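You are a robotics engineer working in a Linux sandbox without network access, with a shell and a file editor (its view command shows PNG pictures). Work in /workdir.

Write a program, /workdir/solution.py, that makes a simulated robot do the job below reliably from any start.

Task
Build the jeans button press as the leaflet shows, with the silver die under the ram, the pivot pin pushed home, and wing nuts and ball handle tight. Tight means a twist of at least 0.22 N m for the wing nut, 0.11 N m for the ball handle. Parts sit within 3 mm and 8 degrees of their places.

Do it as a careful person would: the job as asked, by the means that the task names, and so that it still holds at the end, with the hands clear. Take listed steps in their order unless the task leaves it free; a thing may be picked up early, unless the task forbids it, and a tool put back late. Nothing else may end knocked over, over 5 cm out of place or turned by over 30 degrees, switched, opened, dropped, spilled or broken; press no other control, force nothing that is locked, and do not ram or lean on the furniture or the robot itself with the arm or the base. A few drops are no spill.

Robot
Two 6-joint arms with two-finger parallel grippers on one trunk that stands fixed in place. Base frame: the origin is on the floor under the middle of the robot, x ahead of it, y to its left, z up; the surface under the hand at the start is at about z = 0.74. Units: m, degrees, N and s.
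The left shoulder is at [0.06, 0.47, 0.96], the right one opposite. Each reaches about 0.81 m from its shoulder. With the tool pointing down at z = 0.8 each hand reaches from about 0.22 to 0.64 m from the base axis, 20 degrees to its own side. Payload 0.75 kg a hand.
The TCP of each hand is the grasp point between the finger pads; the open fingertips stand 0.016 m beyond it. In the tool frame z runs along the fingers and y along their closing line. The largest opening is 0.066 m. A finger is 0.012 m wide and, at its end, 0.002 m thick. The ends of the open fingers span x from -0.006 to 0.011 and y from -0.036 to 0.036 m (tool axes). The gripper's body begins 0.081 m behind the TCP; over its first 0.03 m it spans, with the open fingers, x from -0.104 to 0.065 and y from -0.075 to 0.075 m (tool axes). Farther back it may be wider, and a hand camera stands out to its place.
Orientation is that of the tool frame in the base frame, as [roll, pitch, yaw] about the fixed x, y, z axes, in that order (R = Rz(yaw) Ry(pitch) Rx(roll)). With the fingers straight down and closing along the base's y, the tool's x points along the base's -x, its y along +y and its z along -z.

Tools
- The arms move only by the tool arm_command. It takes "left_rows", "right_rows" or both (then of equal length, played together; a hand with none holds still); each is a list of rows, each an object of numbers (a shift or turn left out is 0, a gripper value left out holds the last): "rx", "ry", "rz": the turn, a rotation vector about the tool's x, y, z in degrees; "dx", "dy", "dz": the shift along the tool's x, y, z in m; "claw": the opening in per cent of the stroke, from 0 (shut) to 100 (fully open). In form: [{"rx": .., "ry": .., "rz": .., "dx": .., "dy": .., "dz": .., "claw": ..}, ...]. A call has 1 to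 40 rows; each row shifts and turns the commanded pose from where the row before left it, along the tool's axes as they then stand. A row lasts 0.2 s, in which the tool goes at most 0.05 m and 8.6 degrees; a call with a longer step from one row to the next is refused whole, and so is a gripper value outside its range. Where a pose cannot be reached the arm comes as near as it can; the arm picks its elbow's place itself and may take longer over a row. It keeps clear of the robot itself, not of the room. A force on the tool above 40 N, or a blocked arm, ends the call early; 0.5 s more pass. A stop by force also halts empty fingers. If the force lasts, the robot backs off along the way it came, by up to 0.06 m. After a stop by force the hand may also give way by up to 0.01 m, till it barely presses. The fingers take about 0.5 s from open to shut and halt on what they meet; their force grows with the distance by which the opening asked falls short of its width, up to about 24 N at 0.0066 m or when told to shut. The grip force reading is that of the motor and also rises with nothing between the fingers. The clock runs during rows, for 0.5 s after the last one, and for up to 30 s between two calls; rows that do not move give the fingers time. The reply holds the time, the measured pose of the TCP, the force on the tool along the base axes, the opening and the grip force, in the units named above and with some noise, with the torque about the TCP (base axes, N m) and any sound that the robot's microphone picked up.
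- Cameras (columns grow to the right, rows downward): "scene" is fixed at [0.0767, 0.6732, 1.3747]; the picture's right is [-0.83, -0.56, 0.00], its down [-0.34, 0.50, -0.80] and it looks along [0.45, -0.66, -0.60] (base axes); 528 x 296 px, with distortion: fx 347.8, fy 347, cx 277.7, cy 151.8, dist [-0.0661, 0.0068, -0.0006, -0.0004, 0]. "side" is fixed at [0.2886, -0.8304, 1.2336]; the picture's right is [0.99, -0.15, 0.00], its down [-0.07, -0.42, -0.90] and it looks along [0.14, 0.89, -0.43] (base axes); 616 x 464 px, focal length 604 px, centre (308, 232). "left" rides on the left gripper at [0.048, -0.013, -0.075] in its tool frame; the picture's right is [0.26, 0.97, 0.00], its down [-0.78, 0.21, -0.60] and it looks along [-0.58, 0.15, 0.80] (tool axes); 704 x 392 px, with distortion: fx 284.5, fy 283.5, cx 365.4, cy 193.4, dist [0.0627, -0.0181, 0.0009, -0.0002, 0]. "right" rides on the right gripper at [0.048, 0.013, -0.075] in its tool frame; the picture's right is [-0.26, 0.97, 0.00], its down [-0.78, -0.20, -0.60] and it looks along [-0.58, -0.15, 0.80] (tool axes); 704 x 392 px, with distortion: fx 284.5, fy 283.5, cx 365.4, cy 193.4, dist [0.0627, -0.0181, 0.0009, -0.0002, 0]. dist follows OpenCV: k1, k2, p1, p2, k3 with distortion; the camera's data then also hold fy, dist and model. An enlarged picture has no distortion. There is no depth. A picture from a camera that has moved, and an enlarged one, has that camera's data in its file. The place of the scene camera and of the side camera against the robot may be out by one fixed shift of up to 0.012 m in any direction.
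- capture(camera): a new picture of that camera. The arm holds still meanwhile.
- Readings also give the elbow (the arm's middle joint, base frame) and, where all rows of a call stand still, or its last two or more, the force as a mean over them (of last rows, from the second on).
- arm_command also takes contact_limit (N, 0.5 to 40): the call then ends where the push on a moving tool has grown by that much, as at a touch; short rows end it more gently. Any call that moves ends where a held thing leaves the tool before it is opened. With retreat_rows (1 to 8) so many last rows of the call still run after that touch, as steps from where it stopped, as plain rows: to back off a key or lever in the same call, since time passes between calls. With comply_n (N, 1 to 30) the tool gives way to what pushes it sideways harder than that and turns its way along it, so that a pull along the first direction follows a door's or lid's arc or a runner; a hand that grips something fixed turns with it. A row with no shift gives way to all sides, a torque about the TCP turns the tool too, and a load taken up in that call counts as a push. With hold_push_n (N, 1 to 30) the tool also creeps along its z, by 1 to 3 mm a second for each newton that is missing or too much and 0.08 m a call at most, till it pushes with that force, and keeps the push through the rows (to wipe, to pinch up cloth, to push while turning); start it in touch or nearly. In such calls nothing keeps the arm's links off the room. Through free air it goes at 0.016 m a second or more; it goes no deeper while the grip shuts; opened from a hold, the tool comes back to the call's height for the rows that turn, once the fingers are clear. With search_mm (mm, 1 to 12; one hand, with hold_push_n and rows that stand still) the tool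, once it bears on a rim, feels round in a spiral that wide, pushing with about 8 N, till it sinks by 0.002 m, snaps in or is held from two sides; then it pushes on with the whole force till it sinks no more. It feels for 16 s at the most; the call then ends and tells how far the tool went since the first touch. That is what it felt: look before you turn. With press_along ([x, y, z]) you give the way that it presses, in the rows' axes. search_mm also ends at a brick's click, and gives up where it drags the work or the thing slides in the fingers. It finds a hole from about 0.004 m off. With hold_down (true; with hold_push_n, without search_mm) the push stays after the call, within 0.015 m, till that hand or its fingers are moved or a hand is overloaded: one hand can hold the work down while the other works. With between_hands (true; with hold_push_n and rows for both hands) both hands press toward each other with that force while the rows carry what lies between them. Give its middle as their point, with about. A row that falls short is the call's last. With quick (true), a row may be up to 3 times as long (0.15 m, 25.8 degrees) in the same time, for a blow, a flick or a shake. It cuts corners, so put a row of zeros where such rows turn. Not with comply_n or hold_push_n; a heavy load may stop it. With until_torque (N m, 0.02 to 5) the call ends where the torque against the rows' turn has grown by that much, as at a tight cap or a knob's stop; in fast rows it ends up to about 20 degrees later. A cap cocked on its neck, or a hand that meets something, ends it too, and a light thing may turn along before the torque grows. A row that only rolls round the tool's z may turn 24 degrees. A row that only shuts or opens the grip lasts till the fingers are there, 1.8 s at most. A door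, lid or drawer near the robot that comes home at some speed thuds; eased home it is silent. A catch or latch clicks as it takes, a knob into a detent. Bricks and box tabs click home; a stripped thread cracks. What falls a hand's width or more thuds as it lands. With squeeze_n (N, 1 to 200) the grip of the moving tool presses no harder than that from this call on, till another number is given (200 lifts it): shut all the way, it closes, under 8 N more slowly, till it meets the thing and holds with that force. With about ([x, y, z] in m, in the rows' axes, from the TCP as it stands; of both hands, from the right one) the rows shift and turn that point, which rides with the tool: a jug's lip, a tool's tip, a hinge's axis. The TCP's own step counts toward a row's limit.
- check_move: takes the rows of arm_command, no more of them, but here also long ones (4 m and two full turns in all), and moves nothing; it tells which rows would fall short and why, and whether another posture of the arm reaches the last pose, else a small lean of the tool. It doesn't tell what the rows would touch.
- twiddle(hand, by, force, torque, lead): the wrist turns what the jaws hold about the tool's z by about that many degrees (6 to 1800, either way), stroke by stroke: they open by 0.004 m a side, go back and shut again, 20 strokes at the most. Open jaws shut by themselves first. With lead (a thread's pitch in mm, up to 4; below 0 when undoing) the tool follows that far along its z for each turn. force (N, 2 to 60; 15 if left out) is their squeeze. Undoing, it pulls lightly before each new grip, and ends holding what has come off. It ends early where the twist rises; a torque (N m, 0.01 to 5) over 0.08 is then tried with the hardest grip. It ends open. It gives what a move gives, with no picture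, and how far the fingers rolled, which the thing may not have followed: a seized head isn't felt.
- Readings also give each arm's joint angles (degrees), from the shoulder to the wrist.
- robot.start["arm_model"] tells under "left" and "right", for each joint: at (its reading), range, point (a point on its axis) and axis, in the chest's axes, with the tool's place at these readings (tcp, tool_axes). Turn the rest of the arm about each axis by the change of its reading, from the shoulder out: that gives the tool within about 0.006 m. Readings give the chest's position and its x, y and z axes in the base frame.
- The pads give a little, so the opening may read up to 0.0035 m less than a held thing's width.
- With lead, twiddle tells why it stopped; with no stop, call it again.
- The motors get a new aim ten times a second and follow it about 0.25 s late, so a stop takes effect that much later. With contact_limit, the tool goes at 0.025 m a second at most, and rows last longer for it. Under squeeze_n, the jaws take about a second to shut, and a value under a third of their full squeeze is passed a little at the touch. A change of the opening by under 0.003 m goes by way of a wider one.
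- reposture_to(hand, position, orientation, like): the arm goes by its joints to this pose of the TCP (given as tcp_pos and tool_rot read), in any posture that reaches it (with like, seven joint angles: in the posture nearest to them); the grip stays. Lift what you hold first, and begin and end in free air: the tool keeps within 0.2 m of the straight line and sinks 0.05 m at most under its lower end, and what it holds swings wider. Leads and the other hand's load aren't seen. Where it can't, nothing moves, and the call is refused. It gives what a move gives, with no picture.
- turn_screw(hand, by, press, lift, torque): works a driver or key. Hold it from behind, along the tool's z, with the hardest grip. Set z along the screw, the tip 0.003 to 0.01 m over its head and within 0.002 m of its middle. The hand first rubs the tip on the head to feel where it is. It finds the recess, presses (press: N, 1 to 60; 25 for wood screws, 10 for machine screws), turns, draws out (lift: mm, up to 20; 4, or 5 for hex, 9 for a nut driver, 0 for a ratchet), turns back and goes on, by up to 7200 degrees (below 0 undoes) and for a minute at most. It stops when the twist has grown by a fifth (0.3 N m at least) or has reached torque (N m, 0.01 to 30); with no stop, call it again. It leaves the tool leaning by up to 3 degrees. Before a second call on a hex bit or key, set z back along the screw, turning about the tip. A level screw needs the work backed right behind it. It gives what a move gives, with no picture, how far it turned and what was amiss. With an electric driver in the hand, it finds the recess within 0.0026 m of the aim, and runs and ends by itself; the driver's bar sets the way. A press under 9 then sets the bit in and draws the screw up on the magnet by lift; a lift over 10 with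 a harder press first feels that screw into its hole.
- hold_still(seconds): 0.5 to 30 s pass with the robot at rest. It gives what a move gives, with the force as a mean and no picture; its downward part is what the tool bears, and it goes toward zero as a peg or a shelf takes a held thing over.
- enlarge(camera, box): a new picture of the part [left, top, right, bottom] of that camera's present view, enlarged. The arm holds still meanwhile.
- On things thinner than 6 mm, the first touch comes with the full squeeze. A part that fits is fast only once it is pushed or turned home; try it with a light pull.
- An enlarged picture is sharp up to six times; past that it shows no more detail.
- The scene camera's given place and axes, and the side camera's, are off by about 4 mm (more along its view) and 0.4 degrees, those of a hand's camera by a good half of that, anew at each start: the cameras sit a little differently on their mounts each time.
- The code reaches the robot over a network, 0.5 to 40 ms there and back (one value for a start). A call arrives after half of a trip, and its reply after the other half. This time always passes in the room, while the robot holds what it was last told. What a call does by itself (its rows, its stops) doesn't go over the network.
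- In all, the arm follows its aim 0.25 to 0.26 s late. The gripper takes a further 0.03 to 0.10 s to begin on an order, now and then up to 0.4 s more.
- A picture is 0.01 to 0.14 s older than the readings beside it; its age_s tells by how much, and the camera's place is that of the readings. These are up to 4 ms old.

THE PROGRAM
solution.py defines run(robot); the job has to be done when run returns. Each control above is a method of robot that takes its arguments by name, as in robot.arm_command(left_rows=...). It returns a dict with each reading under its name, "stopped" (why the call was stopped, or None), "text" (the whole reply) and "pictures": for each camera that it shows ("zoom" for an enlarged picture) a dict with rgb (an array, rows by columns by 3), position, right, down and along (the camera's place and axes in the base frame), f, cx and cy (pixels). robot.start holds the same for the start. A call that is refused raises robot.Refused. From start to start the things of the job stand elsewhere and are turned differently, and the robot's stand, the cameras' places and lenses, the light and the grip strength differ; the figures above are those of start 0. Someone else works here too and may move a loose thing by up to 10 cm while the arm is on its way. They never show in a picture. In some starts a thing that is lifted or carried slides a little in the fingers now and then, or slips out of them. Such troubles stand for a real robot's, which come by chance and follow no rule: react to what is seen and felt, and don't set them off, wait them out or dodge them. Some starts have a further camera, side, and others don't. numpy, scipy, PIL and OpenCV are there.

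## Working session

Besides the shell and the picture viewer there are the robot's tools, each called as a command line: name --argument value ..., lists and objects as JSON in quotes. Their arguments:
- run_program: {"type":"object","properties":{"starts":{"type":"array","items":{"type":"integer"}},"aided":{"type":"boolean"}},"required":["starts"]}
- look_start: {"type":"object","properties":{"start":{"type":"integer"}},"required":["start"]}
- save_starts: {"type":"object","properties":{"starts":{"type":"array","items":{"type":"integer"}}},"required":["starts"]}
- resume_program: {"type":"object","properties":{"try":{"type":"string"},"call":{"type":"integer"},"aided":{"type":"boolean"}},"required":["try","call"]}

Start 0 reads:
clock: 0.0
left_tcp_pos: [0.2841, 0.0607, 1.0585]
left_tool_rot: [179.3, -0.4, 179.9]
left_force: [-0.2, 0.2, 0.3]
left_ft_torque: [-0.06, -0.01, -0.01]
left_gripper_width: 0.066
left_gripper_force: 0.1
left_joint angles: [61.3, 23.2, 0.0, 58.0, 0.0, 99.7, 61.2]
left_elbow: [0.143, 0.318, 1.212]
right_tcp_pos: [0.3782, -0.2474, 1.007]
right_tool_rot: [-179.7, -0.6, -179.9]
right_force: [0.5, 0.7, 0.6]
right_ft_torque: [0.0, 0.02, -0.02]
right_gripper_width: 0.066
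right_gripper_force: 0.1
right_joint angles: [34.9, 6.7, 0.0, 91.9, 0.1, 82.2, 34.7]
right_elbow: [0.1371, -0.416, 1.251]
chest position: [0.0, 0.0001, 0.9599]
chest axes: [[1.0, 0.0, 0.0], [0.0, 1.0, 0.0], [0.0, 0.0, 1.0]]
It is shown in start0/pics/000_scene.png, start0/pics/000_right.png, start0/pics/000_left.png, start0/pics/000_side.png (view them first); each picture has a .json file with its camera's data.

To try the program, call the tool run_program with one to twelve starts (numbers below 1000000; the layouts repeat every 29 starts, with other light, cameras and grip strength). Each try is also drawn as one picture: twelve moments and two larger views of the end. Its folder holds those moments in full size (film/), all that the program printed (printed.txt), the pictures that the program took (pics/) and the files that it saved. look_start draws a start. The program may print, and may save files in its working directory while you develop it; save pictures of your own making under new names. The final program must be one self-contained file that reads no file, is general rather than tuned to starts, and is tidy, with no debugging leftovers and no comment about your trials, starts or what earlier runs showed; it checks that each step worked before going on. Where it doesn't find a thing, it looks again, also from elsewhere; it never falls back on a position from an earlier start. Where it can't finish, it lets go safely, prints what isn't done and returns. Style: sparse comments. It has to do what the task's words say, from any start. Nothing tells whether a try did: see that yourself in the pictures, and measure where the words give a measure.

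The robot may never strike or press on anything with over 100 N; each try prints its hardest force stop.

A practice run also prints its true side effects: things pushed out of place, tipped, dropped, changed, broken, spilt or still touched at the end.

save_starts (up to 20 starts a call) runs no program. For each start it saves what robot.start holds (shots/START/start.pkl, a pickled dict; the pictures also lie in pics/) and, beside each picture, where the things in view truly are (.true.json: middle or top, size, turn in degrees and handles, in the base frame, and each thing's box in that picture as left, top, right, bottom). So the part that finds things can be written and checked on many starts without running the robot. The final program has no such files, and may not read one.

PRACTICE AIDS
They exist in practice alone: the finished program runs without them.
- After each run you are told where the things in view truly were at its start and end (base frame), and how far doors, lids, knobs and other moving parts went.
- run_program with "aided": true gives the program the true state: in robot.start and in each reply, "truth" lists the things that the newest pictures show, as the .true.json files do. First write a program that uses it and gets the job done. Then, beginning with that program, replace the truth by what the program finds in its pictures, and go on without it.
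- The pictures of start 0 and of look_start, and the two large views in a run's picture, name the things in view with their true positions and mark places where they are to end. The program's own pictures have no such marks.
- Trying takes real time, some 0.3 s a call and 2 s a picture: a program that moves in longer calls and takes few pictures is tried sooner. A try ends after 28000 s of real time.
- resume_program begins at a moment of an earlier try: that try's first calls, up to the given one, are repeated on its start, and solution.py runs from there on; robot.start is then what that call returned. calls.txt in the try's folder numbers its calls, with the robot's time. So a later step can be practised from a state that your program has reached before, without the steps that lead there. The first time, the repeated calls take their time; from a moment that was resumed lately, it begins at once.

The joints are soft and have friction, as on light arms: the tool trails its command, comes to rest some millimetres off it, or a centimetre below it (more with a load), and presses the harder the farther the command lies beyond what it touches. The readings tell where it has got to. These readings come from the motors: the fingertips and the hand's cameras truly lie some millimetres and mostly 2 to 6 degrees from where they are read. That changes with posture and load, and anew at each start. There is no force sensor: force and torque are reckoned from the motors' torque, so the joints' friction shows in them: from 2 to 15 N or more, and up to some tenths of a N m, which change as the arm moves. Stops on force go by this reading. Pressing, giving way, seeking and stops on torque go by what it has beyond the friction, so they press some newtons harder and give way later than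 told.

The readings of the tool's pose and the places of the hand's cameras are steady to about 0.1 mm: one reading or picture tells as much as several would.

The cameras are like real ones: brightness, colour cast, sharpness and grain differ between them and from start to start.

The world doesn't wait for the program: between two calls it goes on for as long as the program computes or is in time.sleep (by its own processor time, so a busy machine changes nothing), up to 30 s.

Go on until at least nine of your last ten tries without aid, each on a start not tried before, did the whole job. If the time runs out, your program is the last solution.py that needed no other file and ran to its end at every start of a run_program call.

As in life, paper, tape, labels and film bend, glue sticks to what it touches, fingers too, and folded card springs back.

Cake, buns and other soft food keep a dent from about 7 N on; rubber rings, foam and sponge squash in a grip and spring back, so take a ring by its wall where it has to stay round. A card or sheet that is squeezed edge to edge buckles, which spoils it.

```bash
cd /workdir; ls -laR . | head -60; nproc; free -g; python3 -c "import numpy, scipy, cv2, PIL; print(numpy.__version__, scipy.__version__, cv2.__version__, PIL.__version__)"; python3 --version
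```

```text
.:
total 16
drwxr-xr-x  4 agent agent 4096 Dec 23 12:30 .
drwxr-xr-x 22 root  root  4096 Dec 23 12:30 ..
drwxr-xr-x  2 agent agent 4096 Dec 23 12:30 pics
drwxr-xr-x  3 agent agent 4096 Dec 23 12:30 start0

./pics:
total 8
drwxr-xr-x 2 agent agent 4096 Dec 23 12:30 .
drwxr-xr-x 4 agent agent 4096 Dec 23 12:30 ..

./start0:
total 12
drwxr-xr-x 3 agent agent 4096 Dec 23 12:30 .
drwxr-xr-x 4 agent agent 4096 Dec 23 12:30 ..
drwxr-xr-x 2 agent agent 4096 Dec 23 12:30 pics

./start0/pics:
total 1360
drwxr-xr-x 2 agent agent   4096 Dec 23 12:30 .
drwxr-xr-x 3 agent agent   4096 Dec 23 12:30 ..
-rw-r--r-- 1 agent agent    273 Jan  1  1970 000_left.json
-rw-r--r-- 1 agent agent 356058 Jan  1  1970 000_left.png
-rw-r--r-- 1 agent agent    278 Jan  1  1970 000_right.json
-rw-r--r-- 1 agent agent 332460 Jan  1  1970 000_right.png
-rw-r--r-- 1 agent agent    278 Jan  1  1970 000_scene.json
-rw-r--r-- 1 agent agent 237556 Jan  1  1970 000_scene.png
-rw-r--r-- 1 agent agent    197 Jan  1  1970 000_side.json
-rw-r--r-- 1 agent agent 437526 Jan  1  1970 000_side.png
2
               total        used        free      shared  buff/cache   available
Mem:               3           0           3           0           0           3
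Swap:              0           0           0
2.3.5 1.16.1 4.12.0 12.3.0
Python 3.13.15
```

View /workdir/start0/pics/000_scene.png

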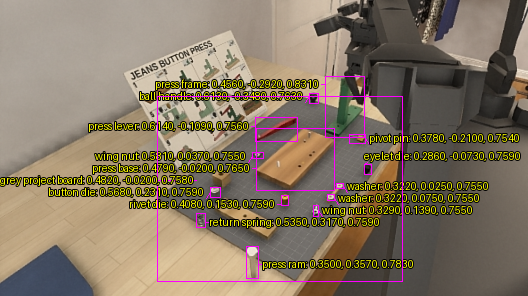

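View /workdir/start0/pics/000_right.png

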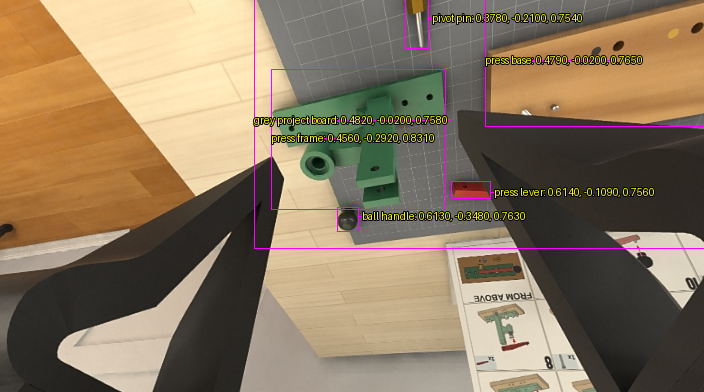

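View /workdir/start0/pics/000_left.png

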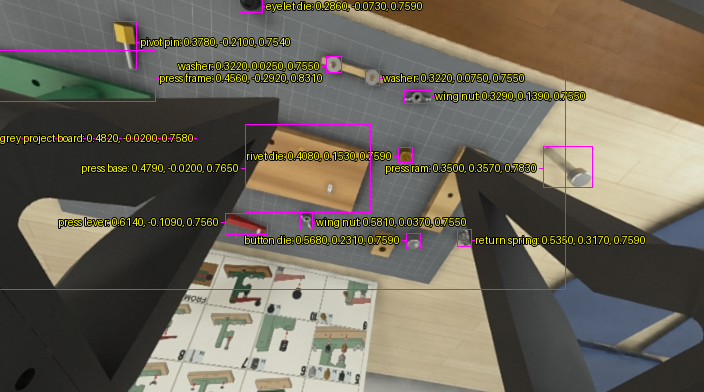

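View /workdir/start0/pics/000_side.png

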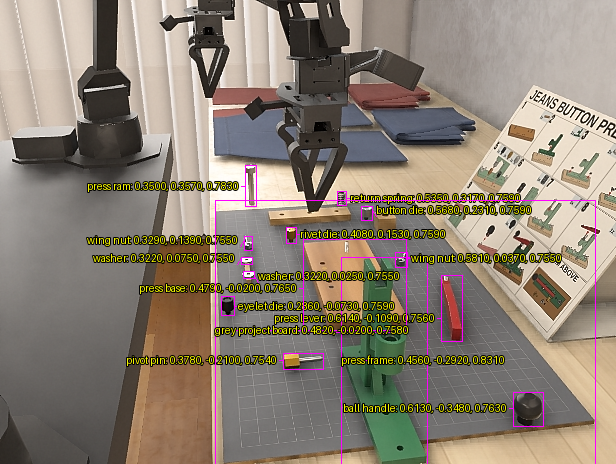

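save_starts --starts '[0,1,2,3,4,5,6,7,8,9,10,11,12,13,14,15,16,17,18,19]'

```text
shots/0: start.pkl, pics/000_scene.true.json, pics/000_right.true.json, pics/000_left.true.json, pics/000_side.true.json
shots/1: start.pkl, pics/000_scene.true.json, pics/000_right.true.json, pics/000_left.true.json, pics/000_side.true.json
shots/2: start.pkl, pics/000_scene.true.json, pics/000_right.true.json, pics/000_left.true.json, pics/000_side.true.json
shots/3: start.pkl, pics/000_scene.true.json, pics/000_right.true.json, pics/000_left.true.json, pics/000_side.true.json
shots/4: start.pkl, pics/000_scene.true.json, pics/000_right.true.json, pics/000_left.true.json, pics/000_side.true.json
shots/5: start.pkl, pics/000_scene.true.json, pics/000_right.true.json, pics/000_left.true.json, pics/000_side.true.json
shots/6: start.pkl, pics/000_scene.true.json, pics/000_right.true.json, pics/000_left.true.json, pics/000_side.true.json
shots/7: start.pkl, pics/000_scene.true.json, pics/000_right.true.json, pics/000_left.true.json, pics/000_side.true.json
shots/8: start.pkl, pics/000_scene.true.json, pics/000_right.true.json, pics/000_left.true.json, pics/000_side.true.json
shots/9: start.pkl, pics/000_scene.true.json, pics/000_right.true.json, pics/000_left.true.json, pics/000_side.true.json
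shots/10: start.pkl, pics/000_scene.true.json, pics/000_right.true.json, pics/000_left.true.json, pics/000_side.true.json
shots/11: start.pkl, pics/000_scene.true.json, pics/000_right.true.json, pics/000_left.true.json, pics/000_side.true.json
shots/12: start.pkl, pics/000_scene.true.json, pics/000_right.true.json, pics/000_left.true.json, pics/000_side.true.json
shots/13: start.pkl, pics/000_scene.true.json, pics/000_right.true.json, pics/000_left.true.json, pics/000_side.true.json
shots/14: start.pkl, pics/000_scene.true.json, pics/000_right.true.json, pics/000_left.true.json, pics/000_side.true.json
shots/15: start.pkl, pics/000_scene.true.json, pics/000_right.true.json, pics/000_left.true.json, pics/000_side.true.json
shots/16: start.pkl, pics/000_scene.true.json, pics/000_right.true.json, pics/000_left.true.json, pics/000_side.true.json
shots/17: start.pkl, pics/000_scene.true.json, pics/000_right.true.json, pics/000_left.true.json, pics/000_side.true.json
shots/18: start.pkl, pics/000_scene.true.json, pics/000_right.true.json, pics/000_left.true.json, pics/000_side.true.json
shots/19: start.pkl, pics/000_scene.true.json, pics/000_right.true.json, pics/000_left.true.json, pics/000_side.true.json
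```

```bash
cd /workdir; cat start0/pics/*.json; echo; ls shots | head; ls -R shots/0; cat shots/0/pics/*scene.true.json
```

```text
{"position": [0.236, 0.0471, 1.1331], "right": [-0.2549, 0.9669, 0.013], "down": [0.779, 0.1973, 0.5952], "along": [0.573, 0.1618, -0.8034], "f": 284.5, "cx": 365.4, "cy": 193.4, "fy": 283.5, "dist": [0.0627, -0.0181, 0.0009, -0.0002, 0], "model": "radial", "age_s": 0.036}{"position": [0.3308, -0.2349, 1.0817], "right": [0.254, 0.9672, -0.0076], "down": [0.781, -0.2004, 0.5915], "along": [0.5705, -0.1561, -0.8063], "f": 284.5, "cx": 365.4, "cy": 193.4, "fy": 283.5, "dist": [0.0627, -0.0181, 0.0009, -0.0002, 0], "model": "radial", "age_s": 0.025}{"position": [0.0767, 0.6732, 1.3747], "right": [-0.8256, -0.5642, 0.0], "down": [-0.3399, 0.4974, -0.7982], "along": [0.4504, -0.659, -0.6024], "f": 347.8, "cx": 277.7, "cy": 151.8, "fy": 347.0, "dist": [-0.0661, 0.0068, -0.0006, -0.0004, 0], "model": "radial", "age_s": 0.103}{"position": [0.2886, -0.8304, 1.2336], "right": [0.9882, -0.153, 0.0], "down": [-0.0653, -0.422, -0.9042], "along": [0.1383, 0.8936, -0.4271], "f": 603.5, "cx": 308.0, "cy": 232.0, "age_s": 0.085}
0
1
10
11
12
13
14
15
16
17
shots/0:
pics
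start.pkl

shots/0/pics:
000_left.json
000_left.png
000_left.true.json
000_right.json
000_right.png
000_right.true.json
000_scene.json
000_scene.png
000_scene.true.json
000_side.json
000_side.png
000_side.true.json
{"time_s": 0.0, "things": [{"name": "press frame", "centre": [0.456, -0.292, 0.831], "size": [0.2, 0.048, 0.17], "yaw": 91.0, "tilt": 0, "foot_top_z": [0.746, 0.916], "box": [325, 76, 364, 137]}, {"name": "washer", "centre": [0.322, 0.075, 0.755], "size": [0.018, 0.018, 0.002], "yaw": -90.0, "tilt": 0, "foot_top_z": [0.754, 0.756], "box": [327, 194, 334, 200]}, {"name": "washer", "centre": [0.322, 0.025, 0.755], "size": [0.018, 0.018, 0.002], "yaw": -90.0, "tilt": 0, "foot_top_z": [0.754, 0.756], "box": [336, 183, 343, 188]}, {"name": "button die", "centre": [0.568, 0.231, 0.759], "size": [0.022, 0.022, 0.026], "yaw": 135.0, "tilt": 0, "foot_top_z": [0.746, 0.771], "box": [210, 187, 220, 197]}, {"name": "rivet die", "centre": [0.408, 0.153, 0.759], "size": [0.018, 0.018, 0.026], "yaw": 6.0, "tilt": 0, "foot_top_z": [0.746, 0.771], "box": [281, 195, 288, 205]}, {"name": "eyelet die", "centre": [0.286, -0.073, 0.759], "size": [0.018, 0.018, 0.026], "yaw": -98.0, "tilt": 0, "foot_top_z": [0.746, 0.771], "box": [364, 164, 371, 174]}, {"name": "return spring", "centre": [0.535, 0.317, 0.759], "size": [0.019, 0.019, 0.026], "yaw": 120.0, "tilt": 0, "foot_top_z": [0.746, 0.772], "box": [196, 213, 205, 227]}, {"name": "press ram", "centre": [0.35, 0.357, 0.783], "size": [0.022, 0.022, 0.086], "yaw": 77.0, "tilt": 0, "foot_top_z": [0.74, 0.826], "box": [246, 246, 258, 278]}, {"name": "press lever", "centre": [0.614, -0.109, 0.756], "size": [0.164, 0.012, 0.02], "yaw": -105.0, "tilt": 0, "foot_top_z": [0.746, 0.766], "box": [255, 117, 297, 141]}, {"name": "pivot pin", "centre":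 [0.378, -0.21, 0.754], "size": [0.018, 0.016, 0.05], "yaw": -90.0, "tilt": 90, "foot_top_z": [0.746, 0.762], "box": [349, 134, 365, 143]}, {"name": "wing nut", "centre": [0.329, 0.139, 0.755], "size": [0.034, 0.014, 0.018], "yaw": 107.0, "tilt": 0, "foot_top_z": [0.746, 0.764], "box": [313, 205, 318, 216]}, {"name": "wing nut", "centre": [0.581, 0.037, 0.755], "size": [0.034, 0.014, 0.018], "yaw": 42.0, "tilt": 0, "foot_top_z": [0.746, 0.764], "box": [252, 152, 263, 158]}, {"name": "ball handle", "centre": [0.613, -0.348, 0.763], "size": [0.032, 0.032, 0.035], "yaw": 122.0, "tilt": 0, "foot_top_z": [0.746, 0.781], "box": [309, 93, 318, 103]}, {"name": "press base", "centre": [0.479, -0.02, 0.765], "size": [0.25, 0.11, 0.039], "yaw": -90.0, "tilt": 0, "foot_top_z": [0.746, 0.785], "box": [256, 128, 334, 190]}, {"name": "grey project board", "centre": [0.482, -0.02, 0.758], "size": [0.68, 0.42, 0.036], "yaw": -90.0, "tilt": 0, "foot_top_z": [0.74, 0.776], "box": [157, 96, 402, 281]}]}
```

```bash
cd /workdir; cat > solution.py <<'EOF'
import pickle
def run(robot):
    print(robot.start.keys())
    print({k:v for k,v in robot.start.items() if k!='pictures'})
    print([m for m in dir(robot) if not m.startswith('__')])
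    for cam,box in [("scene",[120,20,270,130]),("scene",[120,30,208,80]),("scene",[170,20,258,70]),("scene",[140,65,228,115]),("scene",[190,55,278,105]),
                    ("scene",[240,110,340,200]),("scene",[180,170,280,250]),("side",[460,80,616,350]),("side",[330,240,450,464]),("side",[200,150,420,330])]:
        r=robot.enlarge(camera=cam,box=box)
        print(r['text'])
        print({k:v for k,v in r['pictures']['zoom'].items() if k!='rgb'}, r['pictures']['zoom']['rgb'].shape)
EOF
```

```text
(no output)
```

run_program --starts '[0]' --aided true

```text
start 0: the program ran to its end; ended at 0 s after 10 calls; force stops 0; side effects: none; picture: runs/002_start0/film.png
truly, at the start (base frame, m): press frame middle [0.456, -0.292, 0.831], turned 91.0 degrees; washer middle [0.322, 0.075, 0.755], turned -90.0 degrees; washer middle [0.322, 0.025, 0.755], turned -90.0 degrees; button die middle [0.568, 0.231, 0.759], turned 135.0 degrees; rivet die middle [0.408, 0.153, 0.759], turned 6.0 degrees; eyelet die middle [0.286, -0.073, 0.759], turned -98.0 degrees; return spring middle [0.535, 0.317, 0.759], turned 120.0 degrees; press ram middle [0.35, 0.357, 0.783], turned 77.0 degrees; press lever middle [0.614, -0.109, 0.756], turned -105.0 degrees; pivot pin middle [0.378, -0.21, 0.754], turned -90.0 degrees; wing nut middle [0.329, 0.139, 0.755], turned 107.0 degrees; wing nut middle [0.581, 0.037, 0.755], turned 42.0 degrees; ball handle middle [0.613, -0.348, 0.763], turned 122.0 degrees; press base middle [0.479, -0.02, 0.765], turned -90.0 degrees; grey project board middle [0.482, -0.02, 0.758], turned -90.0 degrees
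truly, at the end (base frame, m): press frame middle [0.456, -0.292, 0.831], turned 91.0 degrees; washer middle [0.322, 0.075, 0.755], turned -90.0 degrees; washer middle [0.322, 0.025, 0.755], turned -90.0 degrees; button die middle [0.568, 0.231, 0.759], turned 135.0 degrees; rivet die middle [0.408, 0.153, 0.759], turned 6.0 degrees; eyelet die middle [0.286, -0.073, 0.759], turned -98.0 degrees; return spring middle [0.535, 0.317, 0.759], turned 120.0 degrees; press ram middle [0.35, 0.357, 0.783], turned 77.0 degrees; press lever middle [0.614, -0.109, 0.756], turned -105.0 degrees; pivot pin middle [0.378, -0.21, 0.754], turned -90.0 degrees; wing nut middle [0.329, 0.139, 0.755], turned 107.0 degrees; wing nut middle [0.581, 0.037, 0.755], turned 42.0 degrees; ball handle middle [0.613, -0.348, 0.763], turned 122.0 degrees; press base middle [0.479, -0.02, 0.765], turned -90.0 degrees; grey project board middle [0.482, -0.02, 0.758], turned -90.0 degrees
.4974, -0.7982]), 'along': array([ 0.4504, -0.659 , -0.6024]), 'f': 1968.2, 'cx': 917.9, 'cy': 705.3, 'age_s': 0.096} (296, 528, 3)
5.72 times; it has an f, cx and cy of its own
{'position': array([0.0767, 0.6732, 1.3747]), 'right': array([-0.8256, -0.5642,  0.    ]), 'down': array([-0.3399,  0.4974, -0.7982]), 'along': array([ 0.4504, -0.659 , -0.6024]), 'f': 1988.7, 'cx': 633.1, 'cy': 766.6, 'age_s': 0.106} (296, 528, 3)
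5.79 times; it has an f, cx and cy of its own
{'position': array([0.0767, 0.6732, 1.3747]), 'right': array([-0.8256, -0.5642,  0.    ]), 'down': array([-0.3399,  0.4974, -0.7982]), 'along': array([ 0.4504, -0.659 , -0.6024]), 'f': 2013.2, 'cx': 812.0, 'cy': 510.0, 'age_s': 0.049} (296, 528, 3)
5.82 times; it has an f, cx and cy of its own
{'position': array([0.0767, 0.6732, 1.3747]), 'right': array([-0.8256, -0.5642,  0.    ]), 'down': array([-0.3399,  0.4974, -0.7982]), 'along': array([ 0.4504, -0.659 , -0.6024]), 'f': 2023.9, 'cx': 520.6, 'cy': 569.3, 'age_s': 0.059} (296, 528, 3)
3.27 times; it has an f, cx and cy of its own
{'position': array([0.0767, 0.6732, 1.3747]), 'right': array([-0.8256, -0.5642,  0.    ]), 'down': array([-0.3399,  0.4974, -0.7982]), 'along': array([ 0.4504, -0.659 , -0.6024]), 'f': 1138.7, 'cx': 223.4, 'cy': 137.4, 'age_s': 0.069} (296, 528, 3)
3.64 times; it has an f, cx and cy of its own
{'position': array([0.0767, 0.6732, 1.3747]), 'right': array([-0.8256, -0.5642,  0.    ]), 'down': array([-0.3399,  0.4974, -0.7982]), 'along': array([ 0.4504, -0.659 , -0.6024]), 'f': 1267.1, 'cx': 439.5, 'cy': -66.6, 'age_s': 0.079} (296, 528, 3)
1.72 times; it has an f, cx and cy of its own
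{'position': array([ 0.2886, -0.8304,  1.2336]), 'right': array([ 0.9882, -0.153 ,  0.    ]), 'down': array([-0.0653, -0.422 , -0.9042]), 'along': array([ 0.1383,  0.8936, -0.4271]), 'f': 1037.1, 'cx': 86.7, 'cy': 261.2, 'age_s': 0.071} (464, 616, 3)
2.07 times; it has an f, cx and cy of its own
{'position': array([ 0.2886, -0.8304,  1.2336]), 'right': array([ 0.9882, -0.153 ,  0.    ]), 'down': array([-0.0653, -0.422 , -0.9042]), 'along': array([ 0.1383,  0.8936, -0.4271]), 'f': 1250.1, 'cx': 138.1, 'cy': -16.6, 'age_s': 0.081} (464, 616, 3)
2.58 times; it has an f, cx and cy of its own
{'position': array([ 0.2886, -0.8304,  1.2336]), 'right': array([ 0.9882, -0.153 ,  0.    ]), 'down': array([-0.0653, -0.422 , -0.9042]), 'along': array([ 0.1383,  0.8936, -0.4271]), 'f': 1555.7, 'cx': 302.8, 'cy': 211.4, 'age_s': 0.044} (464, 616, 3)
```

```bash
cd /workdir; ls -R runs/002_start0; head -c 9000 runs/002_start0/printed.txt; cat runs/002_start0/calls.txt
```

```text
runs/002_start0:
calls.txt
film
film.png
pics
printed.txt
solution.py

runs/002_start0/film:
00_0s.png
01_0s.png
02_0s.png
03_0s.png
04_0s.png
05_0s.png
06_0s.png
07_0s.png
08_0s.png
09_0s.png
10_0s.png
11_0s.png

runs/002_start0/pics:
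000_left.json
000_left.png
000_right.json
000_right.png
000_scene.json
000_scene.png
000_side.json
000_side.png
001_zoom.json
001_zoom.png
002_zoom.json
002_zoom.png
003_zoom.json
003_zoom.png
004_zoom.json
004_zoom.png
005_zoom.json
005_zoom.png
006_zoom.json
006_zoom.png
007_zoom.json
007_zoom.png
008_zoom.json
008_zoom.png
009_zoom.json
009_zoom.png
010_zoom.json
010_zoom.png
dict_keys(['stopped', 'text', 'clock', 'left_tcp_pos', 'left_tool_rot', 'left_force', 'left_ft_torque', 'left_gripper_width', 'left_gripper_force', 'left_joint angles', 'left_elbow', 'right_tcp_pos', 'right_tool_rot', 'right_force', 'right_ft_torque', 'right_gripper_width', 'right_gripper_force', 'right_joint angles', 'right_elbow', 'chest position', 'chest axes', 'truth', 'pictures', 'arm_model'])
{'stopped': None, 'text': 'clock: 0.0\nleft_tcp_pos: [0.2841, 0.0607, 1.0585]\nleft_tool_rot: [179.3, -0.4, 179.9]\nleft_force: [-0.2, 0.2, 0.3]\nleft_ft_torque: [-0.06, -0.01, -0.01]\nleft_gripper_width: 0.066\nleft_gripper_force: 0.1\nleft_joint angles: [61.3, 23.2, 0.0, 58.0, 0.0, 99.7, 61.2]\nleft_elbow: [0.143, 0.318, 1.212]\nright_tcp_pos: [0.3782, -0.2474, 1.007]\nright_tool_rot: [-179.7, -0.6, -179.9]\nright_force: [0.5, 0.7, 0.6]\nright_ft_torque: [0.0, 0.02, -0.02]\nright_gripper_width: 0.066\nright_gripper_force: 0.1\nright_joint angles: [34.9, 6.7, 0.0, 91.9, 0.1, 82.2, 34.7]\nright_elbow: [0.1371, -0.416, 1.251]\nchest position: [0.0, 0.0001, 0.9599]\nchest axes: [[1.0, 0.0, 0.0], [0.0, 1.0, 0.0], [0.0, 0.0, 1.0]]', 'clock': 0.0, 'left_tcp_pos': [0.2841, 0.0607, 1.0585], 'left_tool_rot': [179.3, -0.4, 179.9], 'left_force': [-0.2, 0.2, 0.3], 'left_ft_torque': [-0.06, -0.01, -0.01], 'left_gripper_width': 0.066, 'left_gripper_force': 0.1, 'left_joint angles': [61.3, 23.2, 0.0, 58.0, 0.0, 99.7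, 61.2], 'left_elbow': [0.143, 0.318, 1.212], 'right_tcp_pos': [0.3782, -0.2474, 1.007], 'right_tool_rot': [-179.7, -0.6, -179.9], 'right_force': [0.5, 0.7, 0.6], 'right_ft_torque': [0.0, 0.02, -0.02], 'right_gripper_width': 0.066, 'right_gripper_force': 0.1, 'right_joint angles': [34.9, 6.7, 0.0, 91.9, 0.1, 82.2, 34.7], 'right_elbow': [0.1371, -0.416, 1.251], 'chest position': [0.0, 0.0001, 0.9599], 'chest axes': [[1.0, 0.0, 0.0], [0.0, 1.0, 0.0], [0.0, 0.0, 1.0]], 'truth': [{'name': 'press frame', 'centre': [0.456, -0.292, 0.831], 'size': [0.2, 0.048, 0.17], 'yaw': 91.0, 'tilt': 0, 'foot_top_z': [0.746, 0.916]}, {'name': 'washer', 'centre': [0.322, 0.075, 0.755], 'size': [0.018, 0.018, 0.002], 'yaw': -90.0, 'tilt': 0, 'foot_top_z': [0.754, 0.756]}, {'name': 'washer', 'centre': [0.322, 0.025, 0.755], 'size': [0.018, 0.018, 0.002], 'yaw': -90.0, 'tilt': 0, 'foot_top_z': [0.754, 0.756]}, {'name': 'button die', 'centre': [0.568, 0.231, 0.759], 'size': [0.022, 0.022, 0.026], 'yaw': 135.0, 'tilt': 0, 'foot_top_z': [0.746, 0.771]}, {'name': 'rivet die', 'centre': [0.408, 0.153, 0.759], 'size': [0.018, 0.018, 0.026], 'yaw': 6.0, 'tilt': 0, 'foot_top_z': [0.746, 0.771]}, {'name': 'eyelet die', 'centre': [0.286, -0.073, 0.759], 'size': [0.018, 0.018, 0.026], 'yaw': -98.0, 'tilt': 0, 'foot_top_z': [0.746, 0.771]}, {'name': 'return spring', 'centre': [0.535, 0.317, 0.759], 'size': [0.019, 0.019, 0.026], 'yaw': 120.0, 'tilt': 0, 'foot_top_z': [0.746, 0.772]}, {'name': 'press ram', 'centre': [0.35, 0.357, 0.783], 'size': [0.022, 0.022, 0.086], 'yaw': 77.0, 'tilt': 0, 'foot_top_z': [0.74, 0.826]}, {'name': 'press lever', 'centre': [0.614, -0.109, 0.756], 'size': [0.164, 0.012, 0.02], 'yaw': -105.0, 'tilt': 0, 'foot_top_z': [0.746, 0.766]}, {'name': 'pivot pin', 'centre': [0.378, -0.21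, 0.754], 'size': [0.018, 0.016, 0.05], 'yaw': -90.0, 'tilt': 90, 'foot_top_z': [0.746, 0.762]}, {'name': 'wing nut', 'centre': [0.329, 0.139, 0.755], 'size': [0.034, 0.014, 0.018], 'yaw': 107.0, 'tilt': 0, 'foot_top_z': [0.746, 0.764]}, {'name': 'wing nut', 'centre': [0.581, 0.037, 0.755], 'size': [0.034, 0.014, 0.018], 'yaw': 42.0, 'tilt': 0, 'foot_top_z': [0.746, 0.764]}, {'name': 'ball handle', 'centre': [0.613, -0.348, 0.763], 'size': [0.032, 0.032, 0.035], 'yaw': 122.0, 'tilt': 0, 'foot_top_z': [0.746, 0.781]}, {'name': 'press base', 'centre': [0.479, -0.02, 0.765], 'size': [0.25, 0.11, 0.039], 'yaw': -90.0, 'tilt': 0, 'foot_top_z': [0.746, 0.785]}, {'name': 'grey project board', 'centre': [0.482, -0.02, 0.758], 'size': [0.68, 0.42, 0.036], 'yaw': -90.0, 'tilt': 0, 'foot_top_z': [0.74, 0.776]}], 'arm_model': {'left': {'at': [61.31, 23.2, 0.0, 57.96, 0.02, 99.66, 61.21], 'range': [[-175.0, 175.0], [-104.0, 70.0], [0.0, 0.0], [2.0, 178.0], [-175.0, 175.0], [-105.0, 126.0], [-175.0, 175.0]], 'point': [[0.06, 0.47, -0.048], [0.06, 0.47, 0.0], [0.06, 0.47, 0.0], [0.143, 0.3183, 0.2523], [0.2379, 0.145, 0.283], [0.2854, 0.0583, 0.2983], [0.2846, 0.0596, 0.1936]], 'axis': [[0.0, 0.0, -1.0], [0.8772, 0.4801, 0.0], [0.0, 0.0, 0.0], [0.8772, 0.4801, 0.0], [-0.4744, 0.8668, -0.1536], [0.8772, 0.4801, -0.0004], [0.0073, -0.0125, 0.9999]], 'slides': [False, False, False, False, False, False, False], 'tcp': [0.284, 0.0608, 0.0986], 'tool_axes': [[-1.0, 0.001, 0.0065], [0.0011, 0.9999, 0.0125], [-0.0065, 0.0125, -0.9999]]}, 'right': {'at': [34.92, 6.66, 0.0, 91.87, 0.08, 82.16, 34.74], 'range': [[-175.0, 175.0], [-104.0, 70.0], [0.0, 0.0], [2.0, 178.0], [-175.0, 175.0], [-105.0, 126.0], [-175.0, 175.0]], 'point': [[0.06, -0.47, -0.0481], [0.06, -0.47, 0.0], [0.06, -0.47, 0.0], [0.137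, -0.4162, 0.2911], [0.2992, -0.303, 0.2614], [0.3803, -0.2464, 0.2466], [0.3792, -0.247, 0.1418]], 'axis': [[0.0, 0.0, 1.0], [-0.5725, 0.8199, 0.0], [0.0, 0.0, 0.0], [-0.5725, 0.8199, 0.0], [0.8109, 0.5661, -0.1483], [-0.5723, 0.8201, 0.0015], [-0.0107, -0.0057, -0.9999]], 'slides': [False, False, False, False, False, False, False], 'tcp': [0.3782, -0.2475, 0.0469], 'tool_axes': [[-0.9999, -0.0022, 0.0099], [-0.0023, 1.0, -0.0056], [-0.0099, -0.0057, -0.9999]]}}}
['Refused', '_answer', '_n', 'start']
2.62 times; it has an f, cx and cy of its own
{'position': array([0.0767, 0.6732, 1.3747]), 'right': array([-0.8256, -0.5642,  0.    ]), 'down': array([-0.3399,  0.4974, -0.7982]), 'along': array([ 0.4504, -0.659 , -0.6024]), 'f': 909.8, 'cx': 484.9, 'cy': 353.2, 'age_s': 0.086} (296, 528, 3)
5.66 times; it has an f, cx and cy of its own
{'position': array([0.0767, 0.6732, 1.3747]), 'right': array([-0.8256, -0.5642,  0.    ]), 'down': array([-0.3399,  0.4974, -0.7982]), 'along': array([ 0.4504, -0.659 , -0.6024]), 'f': 1968.2, 'cx': 917.9, 'cy': 705.3, 'age_s': 0.096} (296, 528, 3)
5.72 times; it has an f, cx and cy of its own
{'position': array([0.0767, 0.6732, 1.3747]), 'right': array([-0.8256, -0.5642,  0.    ]), 'down': array([-0.3399,  0.4974, -0.7982]), 'along': array([ 0.4504, -0.659 , -0.6024]), 'f': 1988.7, 'cx': 633.1, 'cy': 766.6, 'age_s': 0.106} (296, 528, 3)
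5.79 times; it has an f, cx and cy of its own
{'position': array([0.0767, 0.6732, 1.3747]), 'right': array([-0.8256, -0.5642,  0.    ]), 'down': array([-0.3399,  0.4974, -0.7982]), 'along': array([ 0.4504, -0.659 , -0.6024]), 'f': 2013.2, 'cx': 812.0, 'cy': 510.0, 'age_s': 0.049} (296, 528, 3)
5.82 times; it has an f, cx and cy of its own
{'position': array([0.0767, 0.6732, 1.3747]), 'right': array([-0.8256, -0.5642,  0.    ]), 'down': array([-0.3399,  0.4974, -0.7982]), 'along': array([ 0.4504, -0.659 , -0.6024]), 'f': 2023.9, 'cx': 520.6, 'cy': 569.3, 'age_s': 0.059} (296, 528, 3)
3.27 times; it has an f, cx and cy of its own
{'position': array([0.0767, 0.6732, 1.3747]), 'right': array([-0.8256, -0.5642,  0.    ]), 'down': array([-0.3399,  0.4974, -0.7982]), 'along': array([ 0.4504, -0.659 , -0.6024]), 'f': 1138.7, 'cx': 223.4, 'cy': 137.4, 'age_s': 0.069} (296, 528, 3)
3.64 times; it has an f, cx and cy of its own
{'position': array([0.0767, 0.6732, 1.3747]), 'right': array([-0.8256, -0.5642,  0.    ]), 'down': array([-0.3399,  0.4974, -0.7982]), 'along': array([ 0.4504, -0.659 , -0.6024]), 'f': 1267.1, 'cx': 439.5, 'cy': -66.6, 'age_s': 0.079} (296, 528, 3)
1.72 times; it has an f, cx and cy of its own
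{'position': array([ 0.2886, -0.8304,  1.2336]), 'right': array([ 0.9882, -0.153 ,  0.    ]), 'down': array([-0.0653, -0.422 , -0.9042]), 'along': array([ 0.1383,  0.8936, -0.4271]), 'f': 1037.1, 'cx': 86.7, 'cy': 261.2, 'age_s': 0.071} (464, 616, 3)
2.07 times; it has an f, cx and cy of its own
{'position': array([ 0.2886, -0.8304,  1.2336]), 'right': array([ 0.9882, -0.153 ,  0.    ]), 'down': array([-0.0653, -0.422 , -0.9042]), 'along': array([ 0.1383,  0.8936, -0.4271]), 'f': 1250.1, 'cx': 138.1, 'cy': -16.6, 'age_s': 0.081} (464, 616, 3)
2.58 times; it has an f, cx and cy of its own
{'position': array([ 0.2886, -0.8304,  1.2336]), 'right': array([ 0.9882, -0.153 ,  0.    ]), 'down': array([-0.0653, -0.422 , -0.9042]), 'along': array([ 0.1383,  0.8936, -0.4271]), 'f': 1555.7, 'cx': 302.8, 'cy': 211.4, 'age_s': 0.044} (464, 616, 3)
1 0.1 s enlarge
2 0.1 s enlarge
3 0.1 s enlarge
4 0.1 s enlarge
5 0.1 s enlarge
6 0.1 s enlarge
7 0.1 s enlarge
8 0.1 s enlarge
9 0.1 s enlarge
10 0.2 s enlarge
```

```bash
cd /workdir; mkdir -p tmp; cat > mont.py <<'EOF'
import sys
from PIL import Image
def mont(files,out,cols=2,scale=1.0):
    ims=[Image.open(f).convert('RGB') for f in files]
    ims=[i.resize((int(i.width*scale),int(i.height*scale)),Image.LANCZOS) for i in ims]
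    w=max(i.width for i in ims);h=max(i.height for i in ims)
    rows=(len(ims)+cols-1)//cols
    M=Image.new('RGB',(w*cols,h*rows))
    for k,i in enumerate(ims): M.paste(i,((k%cols)*w,(k//cols)*h))
    M.save(out)
if __name__=='__main__':
    mont(sys.argv[4:],sys.argv[1],int(sys.argv[2]),float(sys.argv[3]))
EOF
python3 mont.py tmp/a.png 2 1.5 runs/002_start0/pics/00[1-7]_zoom.png; python3 mont.py tmp/b.png 2 1.3 runs/002_start0/pics/0{08,09,10}_zoom.png
```

```text
(no output)
```

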